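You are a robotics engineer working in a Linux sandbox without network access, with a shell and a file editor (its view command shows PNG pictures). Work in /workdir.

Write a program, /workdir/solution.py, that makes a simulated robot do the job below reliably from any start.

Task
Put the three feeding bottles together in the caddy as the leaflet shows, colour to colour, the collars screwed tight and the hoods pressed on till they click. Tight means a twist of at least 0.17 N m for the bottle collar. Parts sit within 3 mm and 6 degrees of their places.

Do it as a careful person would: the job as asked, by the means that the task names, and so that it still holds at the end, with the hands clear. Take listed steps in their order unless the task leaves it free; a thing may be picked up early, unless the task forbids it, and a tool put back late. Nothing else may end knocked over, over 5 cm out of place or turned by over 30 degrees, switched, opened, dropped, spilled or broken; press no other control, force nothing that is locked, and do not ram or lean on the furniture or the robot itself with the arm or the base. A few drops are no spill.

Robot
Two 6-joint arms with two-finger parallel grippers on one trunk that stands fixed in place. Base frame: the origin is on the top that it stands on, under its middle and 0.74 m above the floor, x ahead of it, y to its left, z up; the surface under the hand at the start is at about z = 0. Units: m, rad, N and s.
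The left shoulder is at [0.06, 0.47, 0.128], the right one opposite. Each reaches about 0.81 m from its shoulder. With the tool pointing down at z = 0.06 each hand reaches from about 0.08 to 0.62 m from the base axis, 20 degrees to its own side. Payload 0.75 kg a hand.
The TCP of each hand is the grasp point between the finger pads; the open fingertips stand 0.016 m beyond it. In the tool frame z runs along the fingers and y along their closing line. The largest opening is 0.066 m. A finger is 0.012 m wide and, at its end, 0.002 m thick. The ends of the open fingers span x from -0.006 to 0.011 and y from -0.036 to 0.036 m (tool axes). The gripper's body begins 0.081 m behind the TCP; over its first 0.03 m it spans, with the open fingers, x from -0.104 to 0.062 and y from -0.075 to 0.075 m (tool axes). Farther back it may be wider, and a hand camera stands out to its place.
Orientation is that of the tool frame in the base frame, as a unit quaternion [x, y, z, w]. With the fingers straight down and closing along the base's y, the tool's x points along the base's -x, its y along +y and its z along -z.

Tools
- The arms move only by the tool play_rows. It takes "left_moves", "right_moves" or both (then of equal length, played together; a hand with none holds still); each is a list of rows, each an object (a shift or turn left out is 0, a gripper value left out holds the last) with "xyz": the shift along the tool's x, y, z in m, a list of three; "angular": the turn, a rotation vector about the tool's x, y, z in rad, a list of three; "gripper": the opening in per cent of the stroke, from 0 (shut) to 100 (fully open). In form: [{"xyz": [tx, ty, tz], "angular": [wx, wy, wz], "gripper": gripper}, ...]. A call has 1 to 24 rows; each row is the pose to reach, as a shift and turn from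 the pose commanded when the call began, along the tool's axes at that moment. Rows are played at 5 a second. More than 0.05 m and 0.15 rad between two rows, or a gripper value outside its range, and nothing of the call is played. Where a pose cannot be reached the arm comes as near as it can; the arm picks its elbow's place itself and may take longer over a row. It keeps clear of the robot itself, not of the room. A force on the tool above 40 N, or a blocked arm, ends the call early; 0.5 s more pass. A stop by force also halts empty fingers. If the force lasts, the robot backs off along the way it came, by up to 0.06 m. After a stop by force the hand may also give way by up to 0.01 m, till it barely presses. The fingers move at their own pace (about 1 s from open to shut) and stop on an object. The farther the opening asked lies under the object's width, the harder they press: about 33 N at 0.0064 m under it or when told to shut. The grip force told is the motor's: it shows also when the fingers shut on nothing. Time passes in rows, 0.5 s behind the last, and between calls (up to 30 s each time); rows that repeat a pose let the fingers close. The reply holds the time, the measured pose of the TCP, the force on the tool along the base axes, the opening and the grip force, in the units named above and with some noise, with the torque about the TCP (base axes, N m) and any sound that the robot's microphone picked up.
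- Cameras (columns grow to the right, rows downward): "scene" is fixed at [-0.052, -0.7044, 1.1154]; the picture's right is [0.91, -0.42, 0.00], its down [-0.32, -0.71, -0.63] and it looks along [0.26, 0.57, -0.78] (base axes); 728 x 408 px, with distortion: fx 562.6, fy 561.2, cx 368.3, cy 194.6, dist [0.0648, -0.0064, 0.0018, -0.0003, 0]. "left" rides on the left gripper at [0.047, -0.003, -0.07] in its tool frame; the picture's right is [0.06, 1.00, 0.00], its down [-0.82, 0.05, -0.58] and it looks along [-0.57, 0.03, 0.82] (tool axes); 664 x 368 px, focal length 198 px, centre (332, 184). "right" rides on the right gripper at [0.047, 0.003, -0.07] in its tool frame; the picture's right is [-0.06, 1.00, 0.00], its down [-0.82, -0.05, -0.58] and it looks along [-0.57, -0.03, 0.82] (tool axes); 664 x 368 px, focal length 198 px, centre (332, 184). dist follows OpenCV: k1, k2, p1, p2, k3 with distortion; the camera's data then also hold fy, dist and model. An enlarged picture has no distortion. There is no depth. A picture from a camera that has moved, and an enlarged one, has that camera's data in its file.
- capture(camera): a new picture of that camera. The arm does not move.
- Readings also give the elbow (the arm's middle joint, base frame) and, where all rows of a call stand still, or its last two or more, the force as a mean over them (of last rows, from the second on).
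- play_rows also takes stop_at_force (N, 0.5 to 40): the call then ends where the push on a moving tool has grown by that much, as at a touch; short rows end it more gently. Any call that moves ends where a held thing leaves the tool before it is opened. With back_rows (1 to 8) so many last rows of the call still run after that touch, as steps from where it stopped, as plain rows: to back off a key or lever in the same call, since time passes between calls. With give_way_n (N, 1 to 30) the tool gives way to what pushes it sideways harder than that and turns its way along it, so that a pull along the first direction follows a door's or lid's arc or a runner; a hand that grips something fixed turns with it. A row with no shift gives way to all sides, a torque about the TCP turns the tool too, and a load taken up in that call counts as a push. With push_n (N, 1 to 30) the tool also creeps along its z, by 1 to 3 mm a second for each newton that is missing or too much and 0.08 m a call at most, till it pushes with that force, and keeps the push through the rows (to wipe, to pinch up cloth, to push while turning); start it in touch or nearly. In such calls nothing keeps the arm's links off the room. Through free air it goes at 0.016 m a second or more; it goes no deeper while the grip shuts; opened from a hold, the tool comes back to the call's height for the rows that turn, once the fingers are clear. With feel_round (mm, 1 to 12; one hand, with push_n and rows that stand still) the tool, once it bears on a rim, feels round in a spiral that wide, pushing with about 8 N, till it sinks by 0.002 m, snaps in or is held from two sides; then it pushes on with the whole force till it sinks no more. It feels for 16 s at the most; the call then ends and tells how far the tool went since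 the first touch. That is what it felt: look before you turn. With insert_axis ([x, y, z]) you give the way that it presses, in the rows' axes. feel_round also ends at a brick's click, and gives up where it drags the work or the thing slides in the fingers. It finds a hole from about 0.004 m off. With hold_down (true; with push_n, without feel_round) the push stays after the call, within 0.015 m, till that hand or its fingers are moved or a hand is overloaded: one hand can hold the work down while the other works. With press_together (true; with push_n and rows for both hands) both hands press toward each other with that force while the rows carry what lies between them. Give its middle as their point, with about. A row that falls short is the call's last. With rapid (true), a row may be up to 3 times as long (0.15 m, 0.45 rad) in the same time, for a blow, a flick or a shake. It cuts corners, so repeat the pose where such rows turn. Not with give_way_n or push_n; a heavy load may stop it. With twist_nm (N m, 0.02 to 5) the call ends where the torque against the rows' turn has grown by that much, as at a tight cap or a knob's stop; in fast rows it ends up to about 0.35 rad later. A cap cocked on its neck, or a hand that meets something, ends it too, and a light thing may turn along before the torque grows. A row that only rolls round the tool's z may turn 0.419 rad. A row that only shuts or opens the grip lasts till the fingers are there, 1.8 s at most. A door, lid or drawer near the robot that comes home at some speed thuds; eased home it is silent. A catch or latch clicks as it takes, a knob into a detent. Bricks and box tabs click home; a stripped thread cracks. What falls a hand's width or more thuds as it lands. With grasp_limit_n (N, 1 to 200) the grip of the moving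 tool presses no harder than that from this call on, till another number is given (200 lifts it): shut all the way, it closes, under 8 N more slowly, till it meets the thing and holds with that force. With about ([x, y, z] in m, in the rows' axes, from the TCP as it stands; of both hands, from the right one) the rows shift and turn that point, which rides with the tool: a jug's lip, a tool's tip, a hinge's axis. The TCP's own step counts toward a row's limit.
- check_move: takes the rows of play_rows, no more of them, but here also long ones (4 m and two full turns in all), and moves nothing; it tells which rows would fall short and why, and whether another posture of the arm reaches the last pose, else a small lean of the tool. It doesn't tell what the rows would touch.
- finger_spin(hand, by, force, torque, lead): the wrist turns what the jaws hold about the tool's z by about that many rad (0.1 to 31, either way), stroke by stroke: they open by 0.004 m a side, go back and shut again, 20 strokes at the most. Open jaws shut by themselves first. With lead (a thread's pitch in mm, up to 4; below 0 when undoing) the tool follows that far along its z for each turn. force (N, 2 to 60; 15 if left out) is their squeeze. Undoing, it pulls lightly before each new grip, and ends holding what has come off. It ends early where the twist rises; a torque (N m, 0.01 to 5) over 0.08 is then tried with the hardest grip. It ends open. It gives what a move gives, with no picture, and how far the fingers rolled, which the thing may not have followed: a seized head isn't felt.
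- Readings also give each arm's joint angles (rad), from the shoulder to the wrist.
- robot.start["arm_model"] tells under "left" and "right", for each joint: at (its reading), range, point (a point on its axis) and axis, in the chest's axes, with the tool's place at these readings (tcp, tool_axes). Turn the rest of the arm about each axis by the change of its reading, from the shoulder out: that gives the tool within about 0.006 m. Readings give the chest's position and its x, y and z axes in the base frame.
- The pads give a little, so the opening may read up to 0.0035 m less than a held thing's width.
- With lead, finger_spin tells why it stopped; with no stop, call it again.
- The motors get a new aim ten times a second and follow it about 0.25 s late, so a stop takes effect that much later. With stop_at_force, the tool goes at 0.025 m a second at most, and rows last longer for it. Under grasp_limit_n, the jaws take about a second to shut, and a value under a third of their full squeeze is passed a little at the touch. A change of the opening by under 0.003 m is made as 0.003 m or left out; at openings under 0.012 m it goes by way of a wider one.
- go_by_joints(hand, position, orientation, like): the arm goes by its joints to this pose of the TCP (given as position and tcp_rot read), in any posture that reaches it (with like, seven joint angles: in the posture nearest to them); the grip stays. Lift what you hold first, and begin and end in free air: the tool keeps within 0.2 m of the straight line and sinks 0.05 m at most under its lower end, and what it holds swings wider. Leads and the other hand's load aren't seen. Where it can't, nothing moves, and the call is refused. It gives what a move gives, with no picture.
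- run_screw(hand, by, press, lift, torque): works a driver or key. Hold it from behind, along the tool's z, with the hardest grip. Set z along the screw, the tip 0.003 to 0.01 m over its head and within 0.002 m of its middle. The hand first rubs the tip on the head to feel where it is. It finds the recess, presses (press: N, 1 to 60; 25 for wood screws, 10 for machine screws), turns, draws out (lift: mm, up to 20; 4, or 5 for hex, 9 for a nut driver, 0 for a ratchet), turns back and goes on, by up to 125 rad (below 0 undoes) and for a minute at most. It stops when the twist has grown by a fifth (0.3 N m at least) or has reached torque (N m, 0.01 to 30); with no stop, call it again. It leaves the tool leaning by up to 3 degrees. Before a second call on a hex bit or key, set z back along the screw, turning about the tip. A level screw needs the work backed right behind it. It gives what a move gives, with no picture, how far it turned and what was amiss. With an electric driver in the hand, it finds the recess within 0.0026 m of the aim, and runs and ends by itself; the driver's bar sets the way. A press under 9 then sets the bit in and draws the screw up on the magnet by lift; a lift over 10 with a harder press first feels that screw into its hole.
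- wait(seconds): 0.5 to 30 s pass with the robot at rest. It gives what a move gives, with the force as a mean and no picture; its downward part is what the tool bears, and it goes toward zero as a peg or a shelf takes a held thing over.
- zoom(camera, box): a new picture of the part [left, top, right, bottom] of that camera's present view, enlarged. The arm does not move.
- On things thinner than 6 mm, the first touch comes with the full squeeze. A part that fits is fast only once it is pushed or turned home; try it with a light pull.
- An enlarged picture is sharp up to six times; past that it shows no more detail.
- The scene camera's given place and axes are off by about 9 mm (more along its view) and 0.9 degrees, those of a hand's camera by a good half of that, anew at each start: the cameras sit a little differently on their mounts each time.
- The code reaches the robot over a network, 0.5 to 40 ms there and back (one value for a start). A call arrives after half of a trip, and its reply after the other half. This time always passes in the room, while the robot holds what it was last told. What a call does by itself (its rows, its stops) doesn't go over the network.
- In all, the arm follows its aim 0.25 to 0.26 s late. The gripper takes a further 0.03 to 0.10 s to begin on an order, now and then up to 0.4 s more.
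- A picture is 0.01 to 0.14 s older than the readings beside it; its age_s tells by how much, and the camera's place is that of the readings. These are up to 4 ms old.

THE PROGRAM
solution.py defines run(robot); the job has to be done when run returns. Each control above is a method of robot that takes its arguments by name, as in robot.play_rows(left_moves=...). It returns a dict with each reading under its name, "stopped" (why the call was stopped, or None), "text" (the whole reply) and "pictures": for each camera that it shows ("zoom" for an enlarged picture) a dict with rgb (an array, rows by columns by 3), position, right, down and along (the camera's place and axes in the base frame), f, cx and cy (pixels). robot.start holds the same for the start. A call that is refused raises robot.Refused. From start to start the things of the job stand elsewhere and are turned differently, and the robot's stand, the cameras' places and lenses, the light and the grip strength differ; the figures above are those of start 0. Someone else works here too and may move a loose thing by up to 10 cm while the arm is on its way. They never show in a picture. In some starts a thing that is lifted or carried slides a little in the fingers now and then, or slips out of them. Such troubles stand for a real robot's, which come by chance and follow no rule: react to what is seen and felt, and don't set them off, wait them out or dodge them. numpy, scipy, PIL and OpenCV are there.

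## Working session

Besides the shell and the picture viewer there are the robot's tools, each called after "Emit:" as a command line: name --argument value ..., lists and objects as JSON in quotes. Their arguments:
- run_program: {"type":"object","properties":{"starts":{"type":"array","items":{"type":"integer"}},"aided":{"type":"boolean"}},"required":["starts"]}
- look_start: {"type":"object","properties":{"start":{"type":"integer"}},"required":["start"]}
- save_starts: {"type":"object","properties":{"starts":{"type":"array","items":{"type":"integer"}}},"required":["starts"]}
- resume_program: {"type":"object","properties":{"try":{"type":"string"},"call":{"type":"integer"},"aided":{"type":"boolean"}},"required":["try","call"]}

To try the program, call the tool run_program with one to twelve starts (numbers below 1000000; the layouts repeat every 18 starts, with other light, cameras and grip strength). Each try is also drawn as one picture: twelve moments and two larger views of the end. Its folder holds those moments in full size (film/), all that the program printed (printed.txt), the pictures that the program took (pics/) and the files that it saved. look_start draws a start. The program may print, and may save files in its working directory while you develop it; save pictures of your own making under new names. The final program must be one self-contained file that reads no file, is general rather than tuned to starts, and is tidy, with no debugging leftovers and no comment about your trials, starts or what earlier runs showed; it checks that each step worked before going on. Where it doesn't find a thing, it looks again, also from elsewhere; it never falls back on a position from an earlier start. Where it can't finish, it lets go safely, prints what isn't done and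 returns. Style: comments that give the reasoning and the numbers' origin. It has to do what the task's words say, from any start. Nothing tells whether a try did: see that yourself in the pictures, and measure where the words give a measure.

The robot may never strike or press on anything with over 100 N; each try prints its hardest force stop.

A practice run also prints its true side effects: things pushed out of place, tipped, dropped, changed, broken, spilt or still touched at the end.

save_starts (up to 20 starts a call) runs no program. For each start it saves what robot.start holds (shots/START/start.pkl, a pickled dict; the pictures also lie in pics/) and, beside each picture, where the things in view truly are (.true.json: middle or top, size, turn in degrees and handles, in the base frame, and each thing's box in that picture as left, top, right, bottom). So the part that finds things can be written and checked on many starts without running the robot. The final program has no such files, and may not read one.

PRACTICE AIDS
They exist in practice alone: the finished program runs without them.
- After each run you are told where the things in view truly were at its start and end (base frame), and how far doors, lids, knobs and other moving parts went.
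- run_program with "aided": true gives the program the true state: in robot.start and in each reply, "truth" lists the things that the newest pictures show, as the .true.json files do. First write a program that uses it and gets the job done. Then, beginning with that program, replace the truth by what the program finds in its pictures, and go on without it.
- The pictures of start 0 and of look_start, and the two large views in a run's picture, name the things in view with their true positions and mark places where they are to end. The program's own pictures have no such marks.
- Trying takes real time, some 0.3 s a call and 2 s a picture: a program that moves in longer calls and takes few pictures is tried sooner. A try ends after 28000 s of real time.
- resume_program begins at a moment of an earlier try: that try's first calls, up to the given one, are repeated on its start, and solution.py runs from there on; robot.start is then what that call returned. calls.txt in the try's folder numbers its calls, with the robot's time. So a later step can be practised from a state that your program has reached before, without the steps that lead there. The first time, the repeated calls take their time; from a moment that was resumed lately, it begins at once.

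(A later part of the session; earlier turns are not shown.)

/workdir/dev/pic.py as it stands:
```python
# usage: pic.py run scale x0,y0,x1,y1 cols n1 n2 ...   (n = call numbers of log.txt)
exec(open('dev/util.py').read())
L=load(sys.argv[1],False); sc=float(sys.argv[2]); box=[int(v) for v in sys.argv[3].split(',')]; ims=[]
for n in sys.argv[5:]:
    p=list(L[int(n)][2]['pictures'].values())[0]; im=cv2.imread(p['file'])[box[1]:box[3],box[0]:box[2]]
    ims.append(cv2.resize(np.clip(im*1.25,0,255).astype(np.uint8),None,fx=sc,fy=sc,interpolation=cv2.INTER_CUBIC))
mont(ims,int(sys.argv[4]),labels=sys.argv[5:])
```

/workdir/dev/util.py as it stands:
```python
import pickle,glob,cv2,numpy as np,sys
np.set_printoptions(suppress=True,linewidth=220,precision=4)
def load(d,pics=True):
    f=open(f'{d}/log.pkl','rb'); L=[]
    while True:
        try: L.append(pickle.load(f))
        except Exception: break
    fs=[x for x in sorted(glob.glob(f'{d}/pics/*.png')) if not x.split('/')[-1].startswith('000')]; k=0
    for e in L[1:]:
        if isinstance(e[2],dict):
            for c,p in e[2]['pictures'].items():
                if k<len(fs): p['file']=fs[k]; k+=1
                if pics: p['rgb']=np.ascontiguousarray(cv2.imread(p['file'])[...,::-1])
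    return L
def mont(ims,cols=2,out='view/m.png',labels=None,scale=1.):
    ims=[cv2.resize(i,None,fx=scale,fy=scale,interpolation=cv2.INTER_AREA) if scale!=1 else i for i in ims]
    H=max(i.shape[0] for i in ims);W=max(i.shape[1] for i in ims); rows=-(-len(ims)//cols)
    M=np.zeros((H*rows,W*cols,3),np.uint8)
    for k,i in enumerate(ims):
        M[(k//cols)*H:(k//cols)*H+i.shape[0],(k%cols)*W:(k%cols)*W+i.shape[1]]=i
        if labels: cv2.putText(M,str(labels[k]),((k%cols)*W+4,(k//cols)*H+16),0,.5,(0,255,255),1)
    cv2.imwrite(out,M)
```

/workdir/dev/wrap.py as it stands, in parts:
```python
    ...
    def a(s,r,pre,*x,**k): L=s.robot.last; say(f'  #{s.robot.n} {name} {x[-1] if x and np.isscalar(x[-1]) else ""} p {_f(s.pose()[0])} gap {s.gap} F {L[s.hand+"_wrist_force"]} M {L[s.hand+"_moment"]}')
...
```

```bash
cd /workdir; tail -qn1 runs/018_*/log.txt; grep -h -B4 "SNAG" runs/018_start4/log.txt | cut -c1-150 | head -12; grep -B1 "SNAG.*teat" runs/018_start{1,7,16}/log.txt | grep grip | cut -c1-110; echo; grep -m1 -B5 -A12 "SNAG.*vent" runs/018_start7/log.txt | cut -c1-150; echo; grep -m1 -B5 -A3 "SNAG.*hood" runs/018_start{1,16}/log.txt -h| cut -c1-150; grep -h stopped runs/018_*/log.txt
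```

```text
END 565 calls 926.2 s; real 1778 cpu 174
END 370 calls 599.3 s; real 1111 cpu 87
END 197 calls 297.5 s; real 554 cpu 56
END 233 calls 371.6 s; real 706 cpu 76
#154 t=225.6 TAKE left teat[0.186 0.127 0.000] [0.37 -1.22 0.02 0.00 0.25]
  #156 look z=0.225 seen 11/18 | teat T[184 129 0] y55 t0 e[2 -2 0]
  #158 look z=0.094 seen 12/18 | teat T[184 129 0] y55 t0 e[2 -2 0]
  #160 grip 4 p [187.5 126.4 23.9] gap 0.034 F [-3.3, 4.6, -2.5] M [-0.26, -0.13, 0.0]
#160 SNAG in take: the fingers did not get the teat
--
#162 t=239.8 TAKE left teat[0.186 0.127 0.000] [0.37 -1.22 0.02 0.00 0.25]
  #164 look z=0.224 seen 13/18 | teat T[184 129 0] y55 t0 e[2 -2 0]
  #166 look z=0.094 seen 11/18 | teat T[184 129 0] y55 t0 e[2 -2 0]
  #168 grip 4 p [186.4 125.2 25.0] gap 0.034 F [-1.3, 1.5, -2.0] M [-0.19, -0.12, -0.04]
#168 SNAG in take: the fingers did not get the teat
--
runs/018_start1/log.txt-  #181 grip 4 p [216.2 -137.3 26.0] gap 0.031 F [-0.9, -0.2, -1.7] M [0.01, -0.03, 0.0
runs/018_start1/log.txt-  #189 grip 4 p [217.4 -138.6 26.6] gap 0.0356 F [0.3, 1.8, -3.7] M [0.21, -0.03, -0.0
runs/018_start1/log.txt-  #197 grip 4 p [217.7 -138.4 25.3] gap 0.0341 F [0.6, 1.9, -1.1] M [-0.09, 0.09, -0.0
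runs/018_start1/log.txt-  #205 grip 4 p [216.4 -138.0 24.2] gap 0.0343 F [-0.6, 3.0, -2.0] M [0.11, -0.07, 0.0
runs/018_start1/log.txt-  #234 grip 4 p [452.4 49.9 25.2] gap 0.0341 F [-10.2, 9.1, -4.1] M [-0.18, -0.29, 0.0
runs/018_start7/log.txt-  #197 grip 4 p [444.1 138.8 24.5] gap 0.0346 F [-1.0, -0.9, -2.4] M [-0.19, -0.21, 0.
runs/018_start7/log.txt-  #205 grip 4 p [444.9 137.8 25.1] gap 0.0341 F [-3.8, 1.3, -2.0] M [0.02, -0.13, 0.05
runs/018_start7/log.txt-  #213 grip 4 p [443.1 138.8 23.2] gap 0.0353 F [-5.3, 4.2, -2.5] M [-0.22, -0.2, -0.0
runs/018_start7/log.txt-  #221 grip 4 p [444.0 138.7 24.6] gap 0.0343 F [0.2, -0.7, -1.3] M [-0.03, -0.06, -0.
runs/018_start7/log.txt-  #229 grip 4 p [442.2 137.8 24.5] gap 0.035 F [0.2, -0.8, -0.7] M [-0.03, -0.03, 0.01
runs/018_start16/log.txt-  #150 grip 4 p [303.9 -163.2 24.2] gap 0.032 F [2.4, 2.0, -1.1] M [-0.18, 0.24, 0.0]
runs/018_start16/log.txt-  #158 grip 4 p [303.5 -163.0 24.9] gap 0.0347 F [1.1, 1.3, -2.9] M [0.24, -0.14, -0.
runs/018_start16/log.txt-  #166 grip 4 p [303.5 -163.8 24.0] gap 0.031 F [0.0, -1.0, -1.9] M [0.24, -0.13, 0.0
runs/018_start16/log.txt-  #197 grip 4 p [462.1 101.4 24.8] gap 0.035 F [3.8, -3.1, -0.7] M [0.24, 0.34, 0.0]
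runs/018_start16/log.txt-  #205 grip 4 p [461.3 101.7 24.8] gap 0.0346 F [-0.3, 1.7, -1.0] M [0.17, 0.26, 0.05

  #113 look z=0.225 seen 9/18 | ring UNSEEN T[312 11 0] y-94 t0 e[-7 3 0] | bottle UNSEEN T[313 11 5] y-106 t0 e[-9 3 0] | vent T[313 11 97] y75 t0 e[
#113 t=171.6 TAKE left vent[0.339 0.322 -0.000] [0.32 -0.49 0.03 0.00 0.25]
  #115 look z=0.224 seen 10/18 | vent T[349 318 0] y-17 t0 e[-10 4 -0]
  #117 look z=0.105 seen 10/18 | vent T[349 318 0] y-17 t0 e[-10 4 -0]
  #119 grip 200 p [338.2 322.3 34.6] gap 0.0 F [1.5, 1.3, -2.0] M [-0.14, -0.02, 0.02]
#119 SNAG in take: the fingers did not get the vent
#119 t=183.1 RECOVER
  #120 grip 0.055 p [338.3 322.5 34.7] gap 0.0554 F [0.9, 0.1, 1.1] M [0.09, 0.25, 0.04]
#121 t=186.5 TAKE left vent[0.339 0.322 -0.000] [0.32 -0.49 0.03 0.00 0.25]
  #123 look z=0.224 seen 9/18 | vent UNSEEN T[304 355 0] y-17 t0 e[35 -33 -0]
  #125 look z=0.104 seen 7/17
#125 SNAG in take: the vent is not where it stood
#125 t=191.5 RECOVER
#126 t=194.6 TAKE left vent[0.409 0.498 -0.000] [0.35 0.08 0.03 0.00 0.25]
  #128 look z=0.224 seen 3/17 | vent T[421 493 0] y-105 t0 e[-12 5 -0]
  #130 look z=0.105 seen 2/17 | vent T[421 493 0] y-105 t0 e[-12 5 -0]
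  #132 grip 200 p [408.8 498.5 33.9] gap 0.0355 F [-3.4, 0.5, -0.3] M [-0.06, -0.32, 0.04]
  #133 MEASURE moved [-0.4 1.1 -0.3] n=86 scale [1. 1. 1.]

  #408 grip 0.066 p [323.8 34.2 143.8] gap 0.066 F [-0.3, -2.1, -1.7] M [-0.23, 0.11, -0.05]
  #410 look z=0.224 seen 4/18 | ring UNSEEN T[321 29 0] y-98 t0 e[3 3 0] | bottle UNSEEN T[321 29 5] y-174 t0 e[2 3 0] | vent UNSEEN T[320 29 97] y-53
#410 t=632.1 TAKE right purple hood[0.316 -0.324 0.000] [0.29 0.52 0.02 0.00 0.25]
  #412 look z=0.225 seen 5/18 | hood T[311 -328 0] y121 t0 e[5 4 0]
  #414 look z=0.092 seen 1/18 | hood UNSEEN T[311 -328 0] y121 t0 e[5 4 0]
#414 SNAG in take: the purple hood is not where it stood
#414 t=640.2 RECOVER
#415 t=643.0 SURVEY 0.04
  #418 roll -1.9 p [269.9 239.1 280.0] gap 0.066 F [-1.6, 3.1, -1.8] M [-0.07, 0.06, -0.03]
--
  #274 grip 10 p [222.5 -252.1 23.1] gap 0.0504 F [0.0, -0.4, 0.0] M [0.26, -0.13, -0.06]
  #275 MEASURE moved [0.2 -1.1 0.7] n=98 scale [1.   1.   0.98]
  #275 look z=0.023 seen 6/17 gap 0.0504 load [7.0 0.3 21.7] tilt [-0.0 -0.0] z=0.7 TRUE z=0 tilt 0 err [-5 -1 1]
#275 t=439.8 PUT right green ring[0.314 0.036 -0.000]
  #278 look z=0.225 seen 13/17 gap 0.0493 load [7.0 0.2 21.6] tilt [0.4 -0.2] z=202.2 off [-1.0 0.5] collar seen TRUE off [-1 1] TRUE z=201 tilt 0 err
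#280 SNAG in measure_load: the green hood does not show in the fingers
#280 t=449.4 RECOVER
#281 t=451.4 SET_DOWN right [0.34 -0.35 0.00]
  #283 MEASURE moved [0.2 0.0 0.0] n=95 scale [1. 1. 1.]
#406 play_rows t=627.0 stopped=None heard=snap
```

```bash
cd /workdir && awk '/TAKE.*collar/{f=1} f' runs/018_start1/log.txt | cut -c1-200 | head -62
```

```text
#236 t=374.6 TAKE right purple collar[0.459 -0.259 -0.000] [0.45 0.49 0.02 0.00 0.25]
  #240 look z=0.225 seen 6/18 | collar T[454 -262 0] y93 t0 e[5 3 -0]
  #242 look z=0.091 seen 2/18 | collar T[454 -262 0] y93 t0 e[5 4 -0]
  #244 grip 200 p [458.9 -257.6 21.2] gap 0.0506 F [-1.8, -0.5, -1.2] M [0.1, -0.29, 0.05]
  #245 MEASURE moved [0.6 -0.2 -0.9] n=87 scale [1.02 1.   1.  ]
  #245 look z=0.021 seen 1/17 gap 0.0506 load [5.6 -1.9 21.4] tilt [-0.0 -0.0] z=-0.9 TRUE z=0 tilt 0 err [6 5 -1]
#245 t=391.6 PUT right purple ring[0.312 -0.062 0.000]
  #248 look z=0.224 seen 5/17 gap 0.0506 load [5.6 -1.9 21.4] tilt [0.2 0.0] z=201.2 off [-3.7 -0.9] teat seen TRUE off [-4 -2] TRUE z=202 tilt 0 err [4 4 -1]
  #250 look z=0.157 seen 6/17 gap 0.0506 load [5.6 -1.9 21.4] tilt [-0.1 0.0] z=134.8 off [-1.0 1.0] teat unseen TRUE off [-1 0] TRUE z=135 tilt 0 err [4 4 -0]
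  #251 inch [-2.7 0.0 1.5] got [-3 0 5 -2 -1 -4] z=133.5
  #252 look z=0.156 seen 5/17 gap 0.0506 load [5.6 -1.9 21.4] tilt [-0.1 0.2] z=133.5 off [0.5 -0.5] teat unseen TRUE off [0 -2] TRUE z=134 tilt 0 err [4 5 -0]
  #253 inch [0.0 26.6 0.0] got [0 21 0 -3 -4 2] z=123.6
  #254 release at [314.4 -61.0 109.7]
  #255 grip 0.066 p [313.4 -60.4 131.8] gap 0.0656 F [2.0, 2.7, -2.0] M [0.12, 0.03, -0.02]
  #257 look z=0.222 seen 8/18 | ring T[308 -65 0] y-98 t0 e[4 3 0] | bottle UNSEEN T[309 -66 5] y146 t0 e[3 5 0] | vent UNSEEN T[309 -66 97] y-77 t0 e[4 5 0] | teat UNSEEN T[309 -66 124] y-4 t0 e[4 5 
#257 t=408.2 TIGHTEN purple ring[0.312 -0.062 0.000]
  #260 look z=0.225 seen 8/18 | ring T[308 -65 0] y-98 t0 e[4 3 0] | bottle UNSEEN T[309 -66 5] y146 t0 e[3 4 0] | vent UNSEEN T[309 -66 97] y-77 t0 e[4 5 0] | teat UNSEEN T[309 -66 124] y-4 t0 e[4 5 
  #263 grip 0 p [312.8 -60.7 130.9] gap 0.0502 F [-5.3, -7.1, -0.3] M [0.28, -0.02, -0.03]
  #264 lean_on 23 p [312.7 -61.6 130.3] gap 0.0502 F [2.8, 3.4, 21.9] M [-0.08, 0.14, -0.03]
  #265 roll 0.3 p [312.7 -61.6 129.8] gap 0.0502 F [2.4, 3.4, 21.1] M [0.22, -0.12, 0.07]
  #266 roll 0.3 p [312.1 -61.8 129.2] gap 0.0502 F [3.0, 5.1, 22.1] M [-0.11, 0.17, 0.03]
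  #267 roll 0.3 p [312.1 -61.8 129.2] gap 0.0502 F [-0.2, -0.9, 18.1] M [0.21, -0.04, 0.06]
  #268 lean_on 0 p [312.3 -61.6 128.9] gap 0.0502 F [-3.8, -5.0, 0.3] M [0.2, 0.0, -0.05]
  #269 grip 0.066 p [313.5 -62.1 128.9] gap 0.066 F [-4.2, -7.0, -4.3] M [0.31, -0.12, 0.01]
  #270 roll -3.6 p [312.7 -61.6 129.8] gap 0.066 F [2.3, 3.2, 0.3] M [0.0, 0.06, 0.0]
  #272 grip 0 p [312.9 -60.5 128.9] gap 0.0508 F [-3.5, -6.4, 0.7] M [0.33, -0.05, 0.05]
  #273 lean_on 23 p [312.5 -61.9 128.2] gap 0.0508 F [6.2, 10.5, 24.7] M [0.07, 0.11, -0.03]
  #274 roll 0.3 p [312.1 -61.7 127.2] gap 0.0508 F [5.4, 7.6, 24.3] M [0.07, 0.1, 0.04]
  #275 roll 0.3 p [312.1 -61.9 126.8] gap 0.0508 F [-2.0, -2.7, 17.9] M [0.11, 0.12, 0.05]
  #276 roll 0.3 p [312.1 -61.6 126.8] gap 0.0508 F [-3.1, -5.8, 16.4] M [0.39, -0.16, 0.05]
  #277 lean_on 0 p [312.3 -61.3 126.8] gap 0.0508 F [-0.4, 0.1, 1.0] M [0.19, 0.07, -0.02]
  #278 grip 0.066 p [312.1 -61.6 126.8] gap 0.0658 F [-0.3, -1.4, -2.7] M [0.16, 0.02, 0.01]
  #279 roll -3.6 p [313.3 -60.9 126.8] gap 0.0658 F [4.3, 6.9, 0.9] M [0.03, 0.07, -0.02]
  #281 grip 0 p [313.7 -61.1 127.4] gap 0.0508 F [-2.3, -2.8, 0.4] M [0.05, 0.1, 0.02]
  #282 lean_on 23 p [313.3 -61.8 125.7] gap 0.0508 F [8.1, 14.2, 25.3] M [-0.12, 0.28, -0.05]
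  #283 roll 0.3 p [312.0 -62.0 124.7] gap 0.0508 F [0.2, 2.1, 19.4] M [0.26, -0.01, 0.08]
  #284 roll 0.3 p [311.5 -61.9 124.7] gap 0.0508 F [-3.3, -6.2, 15.3] M [0.27, 0.02, 0.34]
  #285 roll 0.3 p [311.4 -61.3 124.4] gap 0.0508 F [-0.2, -2.2, 16.0] M [-0.06, 0.21, 0.3]
  #286 lean_on 0 p [311.5 -61.1 123.4] gap 0.0508 F [2.7, 6.4, 2.4] M [-0.52, 0.21, -0.01]
  #287 grip 0.066 p [311.9 -61.3 123.4] gap 0.0658 F [-1.8, -2.5, -2.1] M [0.02, 0.08, 0.0]
  #288 roll -3.6 p [312.1 -61.0 124.3] gap 0.0658 F [2.8, 4.7, 1.8] M [-0.3, 0.14, -0.02]
  #290 grip 0 p [313.5 -62.4 125.9] gap 0.0499 F [-5.8, -8.8, 0.9] M [0.19, 0.01, 0.03]
  #291 lean_on 23 p [313.7 -63.0 124.7] gap 0.0499 F [4.7, 9.3, 22.3] M [-0.13, 0.14, -0.02]
  #292 roll 0.3 p [312.4 -63.2 123.2] gap 0.0495 F [2.9, 4.4, 18.5] M [0.05, 0.1, 0.38]
  #293 lean_on 0 p [312.5 -62.2 123.8] gap 0.0495 F [-1.9, -2.3, -0.3] M [0.09, 0.11, -0.05]
  #294 grip 0.066 p [312.8 -62.6 124.1] gap 0.066 F [-5.8, -9.1, -6.6] M [0.36, -0.14, 0.06]
  #296 look z=0.224 seen 8/18 | ring T[308 -65 0] y-98 t0 e[4 3 0] | bottle UNSEEN T[309 -66 5] y10 t0 e[3 5 0] | vent UNSEEN T[309 -66 97] y146 t0 e[4 5 0] | teat UNSEEN T[308 -65 124] y-140 t0 e[5 4
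#296 t=466.5 TAKE right orange collar[0.474 -0.086 -0.000] [0.56 0.75 0.02 0.00 0.25]
  #298 look z=0.226 seen 6/18 | collar T[471 -91 0] y-153 t0 e[3 5 -0]
  #300 look z=0.093 seen 2/18 | collar T[471 -91 0] y-153 t0 e[3 5 -0]
  #302 grip 200 p [474.5 -86.0 20.8] gap 0.0493 F [0.5, 1.8, 0.2] M [-0.23, 0.17, -0.01]
  #303 MEASURE moved [1.0 -0.4 -0.5] n=86 scale [1.01 1.   1.  ]
  #303 look z=0.021 seen 1/17 gap 0.0493 load [4.5 -1.9 20.1] tilt [-0.0 -0.0] z=-0.5 TRUE z=0 tilt 0 err [4 5 -0]
#303 t=478.5 PUT right orange ring[0.324 0.032 0.000]
  #306 look z=0.225 seen 6/17 gap 0.0493 load [4.5 -1.9 20.1] tilt [0.0 0.1] z=203.7 off [-1.0 -2.2] teat seen TRUE off [-1 -2] TRUE z=204 tilt 0 err [3 4 -0]
  #308 look z=0.159 seen 4/17 gap 0.0493 load [4.5 -1.9 20.1] tilt [-0.1 -0.2] z=136.8 off [-0.7 1.8] teat unseen TRUE off [-1 2] TRUE z=137 tilt 0 err [3 4 -0]
  #309 inch [-2.6 0.0 4.7] got [-2 0 4 0 0 -3] z=137.0
  #310 look z=0.158 seen 4/17 gap 0.0493 load [4.5 -1.9 20.1] tilt [-0.0 -0.0] z=136.1 off [-0.0 0.7] teat unseen TRUE off [-1 1] TRUE z=136 tilt 0 err [4 4 0]
  #311 inch [0.0 25.6 0.0] got [0 21 1 0 0 0] z=124.8
  #312 release at [325.9 33.7 109.7]
  #313 grip 0.066 p [324.0 34.4 129.7] gap 0.066 F [-4.9, -9.3, -5.6] M [0.33, -0.17, 0.03]
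  #315 look z=0.224 seen 7/18 | ring T[321 29 0] y-98 t0 e[3 4 0] | bottle T[321 29 5] y-28 t0 e[3 4 0] | vent UNSEEN T[321 30 97] y93 t0 e[3 3 0] | teat UNSEEN T[321 30 124] y27 t0 e[3 3 0] | collar 
```

```bash
cd /workdir && python dev/pic.py runs/018_start1 2 182,0,482,220 3 412 414 410 && cp view/m.png view/a.png && python dev/pic.py runs/018_start16 2 182,0,482,220 3 275 278 280 && python -c "
import cv2,numpy as np
cv2.imwrite('view/m.png',np.vstack([cv2.imread('view/a.png'),cv2.imread('view/m.png')]))"; awk '/TAKE.*hood/{f=1} f' runs/018_start1/log.txt | cut -c1-180 | head -24
```

```text
#357 t=562.0 TAKE right orange hood[0.485 -0.369 -0.000] [0.44 0.23 0.02 0.00 0.25]
  #361 look z=0.224 seen 2/18 | hood T[480 -373 0] y-2 t0 e[5 4 -0]
  #363 look z=0.096 seen 1/18 | hood T[480 -373 0] y-2 t0 e[5 4 -0]
  #365 grip 10 p [487.0 -367.8 24.5] gap 0.0491 F [-2.1, -0.7, -0.6] M [0.09, -0.21, -0.01]
  #366 MEASURE moved [-0.8 -0.5 0.6] n=108 scale [1.   1.   0.96]
  #366 look z=0.024 seen 0/17 gap 0.0491 load [8.5 -1.4 21.4] tilt [-0.0 0.0] z=0.6 TRUE z=0 tilt 0 err [4 5 1]
#366 t=579.1 PUT right orange ring[0.323 0.033 0.000]
  #369 look z=0.225 seen 5/17 gap 0.0486 load [8.6 -1.5 21.4] tilt [0.3 -0.1] z=202.6 off [-2.5 0.4] collar seen TRUE off [-2 1] TRUE z=201 tilt 0 err [2 3 2]
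  #371 MEASURE moved [-0.9 -1.5 1.0] n=95 scale [1.   1.   0.97]
  #371 look z=0.161 seen 5/17 gap 0.0508 load [10.0 -1.4 20.0] tilt [-0.6 -0.6] z=138.4 off [-2.6 -0.3] collar seen TRUE off [-1 2] TRUE z=136 tilt 0 err [1 2 2]
  #372 inch [-3.9 0.0 -6.5] got [-6 2 -9 0 0 -4] z=141.1
  #373 look z=0.163 seen 4/17 gap 0.0508 load [10.0 -1.4 20.0] tilt [-0.7 -0.9] z=140.5 off [0.3 -0.5] collar seen TRUE off [2 2] TRUE z=138 tilt 0 err [1 1 2]
  #374 inch [0.0 27.6 0.0] got [0 25 -3 2 2 0] z=127.9
  #377 look z=0.161 seen 4/17 gap 0.0508 load [10.0 -1.4 20.0] tilt [-0.2 0.0] z=139.4 off [-1.4 1.1] collar seen TRUE off [2 7] TRUE z=130 tilt 14 err [-1 -2 9]
  #378 inch [-3.0 0.0 2.4] got [-4 0 5 0 2 -4] z=137.4
  #379 look z=0.159 seen 3/17 gap 0.0508 load [10.0 -1.4 20.0] tilt [-0.1 0.5] z=136.9 off [-0.3 -1.1] collar seen TRUE off [3 4] TRUE z=128 tilt 14 err [-1 -1 9]
  #380 inch [0.0 24.2 0.0] got [0 15 2 0 -7 0] z=128.3
  #382 MEASURE moved [-0.4 -1.2 0.3] n=96 scale [1.   1.   0.97]
  #382 look z=0.160 seen 4/17 gap 0.0508 load [11.2 -1.6 19.4] tilt [2.7 7.5] z=138.4 off [-1.9 -1.3] collar seen TRUE off [2 5] TRUE z=129 tilt 13 err [-1 -3 9]
  #383 inch [-3.8 0.0 -12.4] got [-5 0 -17 2 0 -3] z=144.6
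  #384 look z=0.166 seen 4/17 gap 0.0508 load [11.2 -1.6 19.4] tilt [2.2 6.6] z=144.2 off [2.5 0.2] collar seen TRUE off [6 6] TRUE z=135 tilt 12 err [-1 -2 9]
  #385 inch [1.9 0.0 5.8] got [3 0 2 -4 0 0] z=143.9
  #386 look z=0.166 seen 4/17 gap 0.0508 load [11.2 -1.6 19.4] tilt [2.0 6.8] z=143.5 off [1.5 0.4] collar seen TRUE off [5 7] TRUE z=134 tilt 12 err [-1 -3 10]
  #387 inch [0.0 30.1 0.0] got [0 28 -9 2 7 0] z=130.8
```

View /workdir/view/m.png

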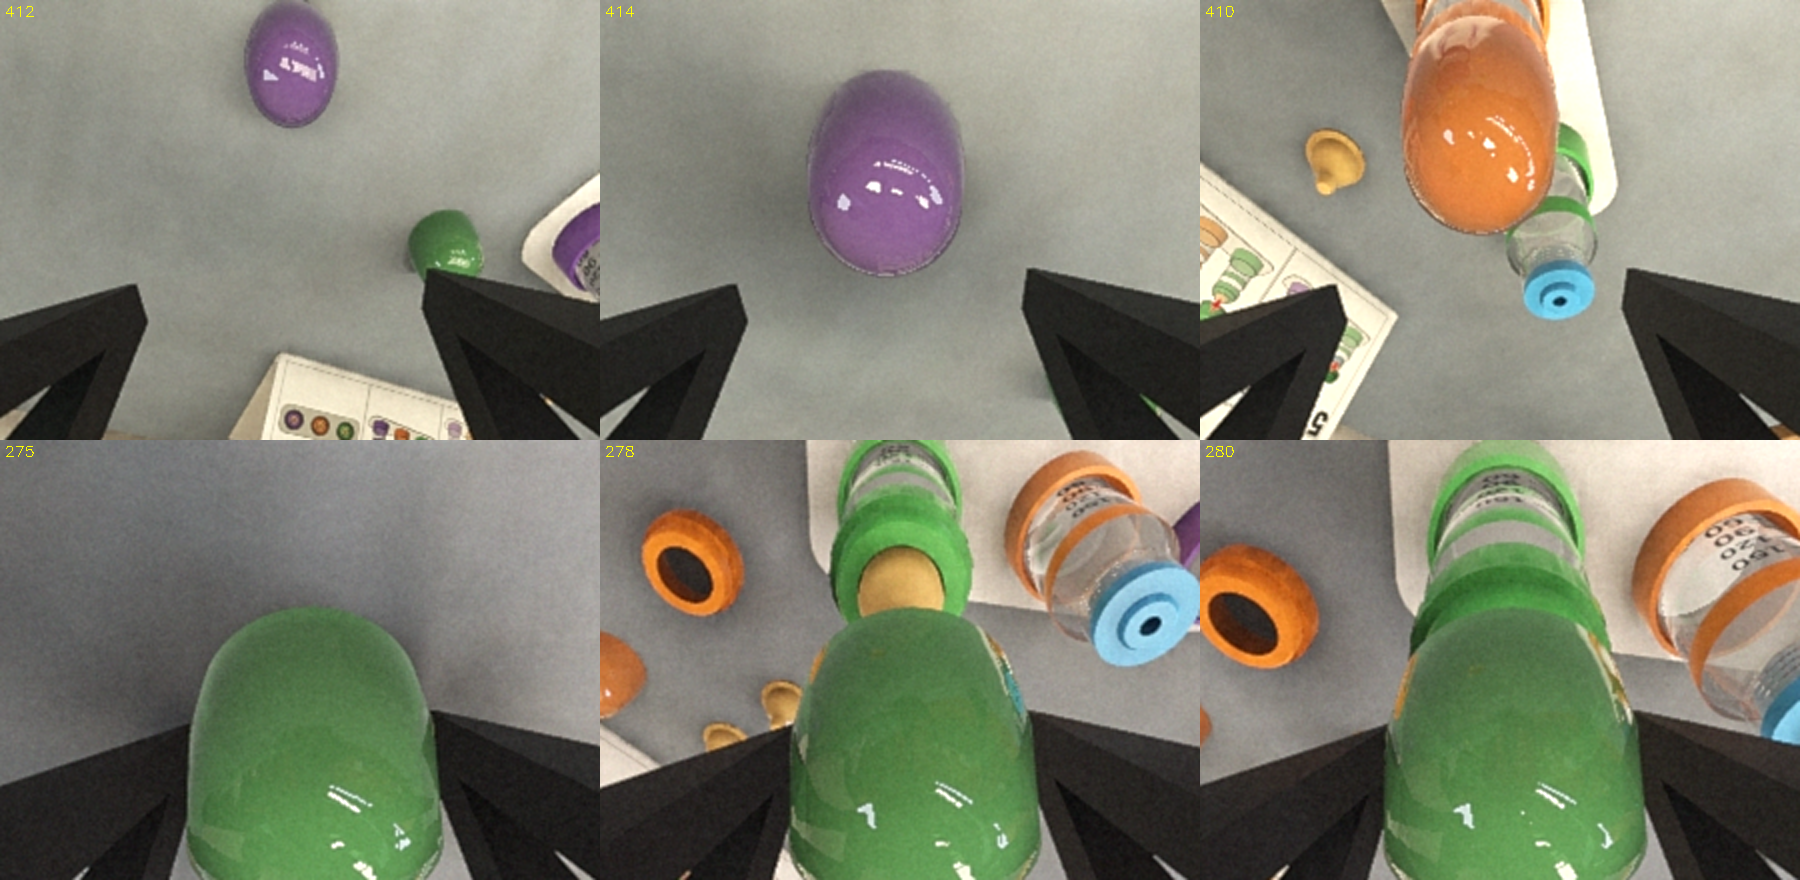

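```bash
cd /workdir && wc -l src/*.py dev/*.py && cat src/a_arm.py
```

```text
   259 src/a_arm.py
   289 src/b_see.py
   248 src/c_world.py
   140 src/d_room.py
   416 src/e_job.py
    57 dev/ctl.py
    87 dev/dry.py
    19 dev/e1.py
    11 dev/e10.py
    24 dev/e2.py
    18 dev/e3.py
    21 dev/e4.py
    11 dev/e5.py
    21 dev/e6.py
    17 dev/e7.py
    19 dev/e8.py
    16 dev/e9.py
    18 dev/fit0.py
    38 dev/fit1.py
    21 dev/fit2.py
    20 dev/fit3.py
    16 dev/fit4.py
    18 dev/kin.py
    24 dev/kin0.py
     7 dev/lp.py
    15 dev/mkheld.py
    13 dev/mont.py
     7 dev/pic.py
    23 dev/rec.py
    30 dev/replay.py
    13 dev/t_held.py
    25 dev/t_leaf0.py
    17 dev/t_plan.py
    39 dev/t_survey.py
    22 dev/util.py
   132 dev/vis0.py
    64 dev/wrap.py
    61 dev/xlib.py
  2296 total
from collections import namedtuple

import cv2
import numpy as np
from scipy.spatial.transform import Rotation

UP = np.array([0., 0., 1.])
HANDS = ('left', 'right')


class Snag(Exception):
    """A step did not go as planned; it is tried again from a new look."""


# ---------------------------------------------------------------------------------------
# Arm geometry. Lengths are from the robot's arm model. Joints are listed from the
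# shoulder out, without the fixed third one, and mirrored so that both arms count alike.
# ---------------------------------------------------------------------------------------
SHOULDER = {'left': np.array([.06, .47, .128]), 'right': np.array([.06, -.47, .128])}
MIRROR = {'left': np.array([-1, 1, 1, -1, 1, -1]), 'right': np.ones(6)}
UPPER_ARM, FOREARM, TOOL, ELBOW_KINK = .3059, .3, .1997, .1961
FULL_GAP = .066


def about_z(angle):
    c, s = np.cos(angle), np.sin(angle)
    return np.array([[c, -s, 0], [s, c, 0], [0, 0, 1.]])


def about_y(angle):
    c, s = np.cos(angle), np.sin(angle)
    return np.array([[c, 0, s], [0, 1., 0], [-s, 0, c]])


def turned(vector):
    return Rotation.from_rotvec(vector).as_matrix()


def chain(hand, q):
    """The TCP, the tool's axes, and each joint's axis and a point on that axis."""
    base = about_z(q[0])
    forearm = base @ about_y(q[1] + q[2])
    rolled = forearm @ about_z(q[3])
    axes = rolled @ about_y(q[4]) @ about_z(q[5])
    shoulder = SHOULDER[hand]
    elbow = shoulder + UPPER_ARM * (base @ about_y(q[1] + ELBOW_KINK))[:, 2]
    wrist = elbow + FOREARM * forearm[:, 2]
    hinges = np.array([UP, base[:, 1], base[:, 1], forearm[:, 2], rolled[:, 1], axes[:, 2]])
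    pivots = np.array([shoulder, shoulder, elbow, wrist, wrist, wrist])
    return wrist + TOOL * axes[:, 2], axes, hinges, pivots


def joints_for(hand, tcp, axes):
    """The elbow-up joint angles for a pose of the tool; None beyond the arm's length."""
    wrist = tcp - TOOL * axes[:, 2] - SHOULDER[hand]
    cosine = (wrist @ wrist - UPPER_ARM ** 2 - FOREARM ** 2) / (2 * UPPER_ARM * FOREARM)
    if abs(cosine) > 1:
        return None
    bearing, bend = np.arctan2(wrist[1], wrist[0]), np.arccos(cosine)
    pitch = (np.arctan2(np.hypot(*wrist[:2]), wrist[2])
             - np.arctan2(FOREARM * np.sin(bend), UPPER_ARM + FOREARM * cosine))
    rest = (about_z(bearing) @ about_y(pitch + bend)).T @ axes
    roll = np.arctan2(rest[1, 2] * rest[0, 2], rest[0, 2] ** 2 + 1e-9)
    nod = np.arctan2(rest[0, 2] * np.cos(roll) + rest[1, 2] * np.sin(roll), rest[2, 2])
    rest = (about_z(roll) @ about_y(nod)).T @ rest
    return np.array([bearing, pitch - ELBOW_KINK, bend + ELBOW_KINK, roll, nod,
                     np.arctan2(rest[1, 0], rest[0, 0])])


# A stance is [radius, bearing, height, yaw, lean]: the TCP in polar terms about the
# shoulder, the tool's heading against that bearing, and how far the fingers lean from the
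# vertical along that heading. The closing line is always level, as upright parts need.
def tool_axes(heading, lean):
    return about_z(heading) @ about_y(np.pi - lean)


def stance_at(hand, point, yaw, lean):
    dx, dy = point[:2] - SHOULDER[hand][:2]
    return np.array([np.hypot(dx, dy), np.arctan2(dy, dx), point[2], yaw, lean])


def stance_pose(hand, stance):
    radius, bearing, height, yaw, lean = stance
    x, y = SHOULDER[hand][:2] + radius * np.array([np.cos(bearing), np.sin(bearing)])
    return np.array([x, y, height]), tool_axes(bearing + yaw, lean)


def stance_joints(hand, stance):
    return joints_for(hand, *stance_pose(hand, stance))


def friction_band(q):
    """Middle and half-width (rad) of the lead, command less reading, within which each
    joint sticks. Fitted to the resting errors of slow moves; it grows with the lever."""
    tool = TOOL * (np.sin(q[1] + q[2]) * np.cos(q[4])
                   + np.cos(q[1] + q[2]) * np.sin(q[4]) * np.cos(q[3]))
    lever = (UPPER_ARM * np.sin(q[1] + ELBOW_KINK) + FOREARM * np.sin(q[1] + q[2])
             + .3 * tool - .3)
    middle = np.array([0, -13.2 - 64 * lever, -6, 0, -1.5 - 20 * tool, 0])
    width = np.array([2.5, 13.7 + 31 * lever, 7, 2.7, 3.8, 3])
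    return middle / 1000, width / 1000


# N m per rad, from how far the joints give under a known push.
STIFFNESS = np.array([150., 350., 350., 30., 80., 20.])


class Arm:
    """Moves one arm in true coordinates, making up for its offsets and its friction."""

    def __init__(self, robot, hand):
        self.robot, self.hand = robot, hand
        self.offsets = np.zeros(6)    # true joint angles less the read ones
        self.command = None           # rows count from this pose
        self.load = None              # the thing between the fingers, in the tool's frame
        self.sighting = None          # how the hand's camera last saw it
        self.note(robot.start)

    def note(self, reply):
        angles = np.delete(reply[self.hand + '_joint angles'], 2)
        self.reading = angles * MIRROR[self.hand]
        self.gap = reply[self.hand + '_finger_gap']
        self.moment = np.array(reply[self.hand + '_moment'])

    def pose(self):
        return chain(self.hand, self.reading + self.offsets)[:2]

    def carried(self):
        return self.load.out_of(*self.pose())

    def stance(self):
        tcp, axes = self.pose()
        stance = stance_at(self.hand, tcp, 0, 0)
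        level = about_z(stance[1]).T @ axes
        stance[3] = np.arctan2(-level[0, 1], level[1, 1])
        fingers = about_z(stance[3]).T @ level[:, 2]
        stance[4] = np.arctan2(fingers[0], -fingers[2])
        return stance

    def anchor(self):
        """Commands the arm to where it is, so that the commanded pose is known again."""
        self.command = chain(self.hand, self.reading + friction_band(self.reading)[0])[:2]
        like = np.insert(self.reading * MIRROR[self.hand], 2, 0)
        try:
            self.note(self.robot.go_by_joints(
                hand=self.hand, position=self.command[0].tolist(), like=like.tolist(),
                orientation=Rotation.from_matrix(self.command[1]).as_quat().tolist()))
        except self.robot.Refused:
            self.note(self.robot.wait(seconds=.5))

    def send(self, rows, pose, **options):
        """Plays rows that end at that commanded pose."""
        reply = self.robot.play_rows(**{self.hand + '_moves': rows}, **options)
        self.command = None if reply['stopped'] else pose
        self.note(reply)
        if reply['stopped']:
            raise Snag('the move was stopped: %s' % reply['stopped'])
        return reply

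    def play(self, commands, gap=None, **options):
        """Plays joint commands as rows, with more rows between where a step is too long."""
        last, poses = joints_for(self.hand, *self.command), []
        for q in commands:
            (start, before), (goal, after) = chain(self.hand, last)[:2], chain(self.hand, q)[:2]
            turn = Rotation.from_matrix(before.T @ after).magnitude()
            count = 1 + int(max(np.linalg.norm(goal - start) / .049, turn / .147))
            poses += [chain(self.hand, step)[:2] for step in np.linspace(last, q, count + 1)[1:]]
            last = q
        while poses:
            (origin, axes), rows = self.command, []
            for tcp, tool in poses[:24]:
                turn = Rotation.from_matrix(axes.T @ tool).as_rotvec()
                rows.append({'xyz': ((tcp - origin) @ axes).tolist(), 'angular': turn.tolist()})
                if gap is not None:
                    rows[-1]['gripper'] = 100 * min(gap / FULL_GAP, 1)
                if turn @ turn > 2.9 ** 2:      # a turn past 180 degrees would be ambiguous
                    break
            reply = self.send(rows, (tcp, tool), **options)
            poses = poses[len(rows):]
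        return reply

    def glide(self, *goals, pace=.03, rest=0, ease=False, gap=None):
        """Goes through the stances, easing in and out of each, at about pace metres a row.
        rest adds standing rows, and ease one more that takes the lead off the joints."""
        if self.command is None:
            self.anchor()
        stance, legs = self.stance(), []
        for goal in goals:
            legs += self.legs(stance, goal, pace)
            stance = goal
        commands, last = [], self.reading + self.offsets
        for leg in legs:
            if len(commands) + len(leg) + rest + ease > 23 and commands:
                self.play(commands, gap)
                commands = []
            for q in leg:
                # Each joint is led by its friction in the way that it has to go.
                way = np.where(np.abs(q - last) > 8e-4 / len(leg), np.sign(q - last), 0)
                commands.append(self.lead(q, way))
                last = q
        return self.play(commands + commands[-1:] * rest + [self.lead(last, 0)] * ease, gap)

    def legs(self, start, goal, pace):
        """True joint angles from one stance to another, in pieces that fit into a call."""
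        change = goal - start
        way = np.linalg.norm([change[0], change[1] * max(start[0], goal[0]), change[2]])
        turn = np.hypot(change[1] + change[3], change[4])
        # Easing peaks at 1.5 times the mean speed, and a row may turn by 0.15 rad.
        count = int(np.ceil(max(way / pace, turn / .092))) + 1
        if count > 20:
            middle = (start + goal) / 2
            return self.legs(start, middle, pace) + self.legs(middle, goal, pace)
        shares = np.arange(1, count + 1) / count
        leg = [stance_joints(self.hand, start + change * s * s * (3 - 2 * s)) for s in shares]
        if any(q is None for q in leg):
            raise Snag('the way leads out of reach')
        return [leg]

    def lead(self, q, way, push=0.):
        """The command that brings the joints to the true angles q."""
        middle, width = friction_band(q)
        tcp, _, hinges, pivots = chain(self.hand, q)
        torque = -push * np.cross(hinges, tcp - pivots)[:, 2]
        return q - self.offsets + middle + way * width + torque / STIFFNESS

    def settle(self, goal, pace=.02, tolerance=8e-4):
        """Goes to a stance, and takes out what the friction has left of the error."""
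        for _ in range(3):
            self.glide(goal, pace=pace)
            error = self.pose()[0] - stance_pose(self.hand, goal)[0]
            if np.linalg.norm(error * [1, 1, .5]) < tolerance:
                break

    def inch(self, change):
        """Turns joints by a little, and leaves all of them at ease."""
        q = self.reading + self.offsets
        way = np.where(np.abs(change) > 6e-4, np.sign(change), 0)
        count = 1 + int(np.abs(change).max() / .012)
        rows = [self.lead(q + change * (i + 1) / count, way) for i in range(count)]
        return self.play(rows + [rows[-1], self.lead(q + change, 0)])

    def lean_on(self, stance, push):
        """Builds up a downward push (N) on what holds the tool at that stance."""
        start = joints_for(self.hand, *self.command)
        goal = self.lead(stance_joints(self.hand, stance), np.array([0, 1, 1, 0, 0, 0]) * (push > 0), push)
        return self.play(list(np.linspace(start, goal, 5)[1:]) + [goal])

    def roll(self, angle, step=.4, rest=0):
        """Turns the last joint alone; the other commands stay as they are."""
        angles = np.linspace(0, angle, int(np.ceil(abs(angle) / step)) + 1)[1:]
        rows = [{'angular': [0, 0, a]} for a in angles.tolist() + [angle] * rest]
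        return self.send(rows, (self.command[0], self.command[1] @ about_z(angle)))

    def grip(self, gap, force=200):
        """Opens or shuts the fingers, with the joints at ease so that they can give."""
        if self.command is None:
            self.anchor()
        ease = self.lead(self.reading + self.offsets, 0)
        return self.play([ease] * 4, gap, grasp_limit_n=force)
```

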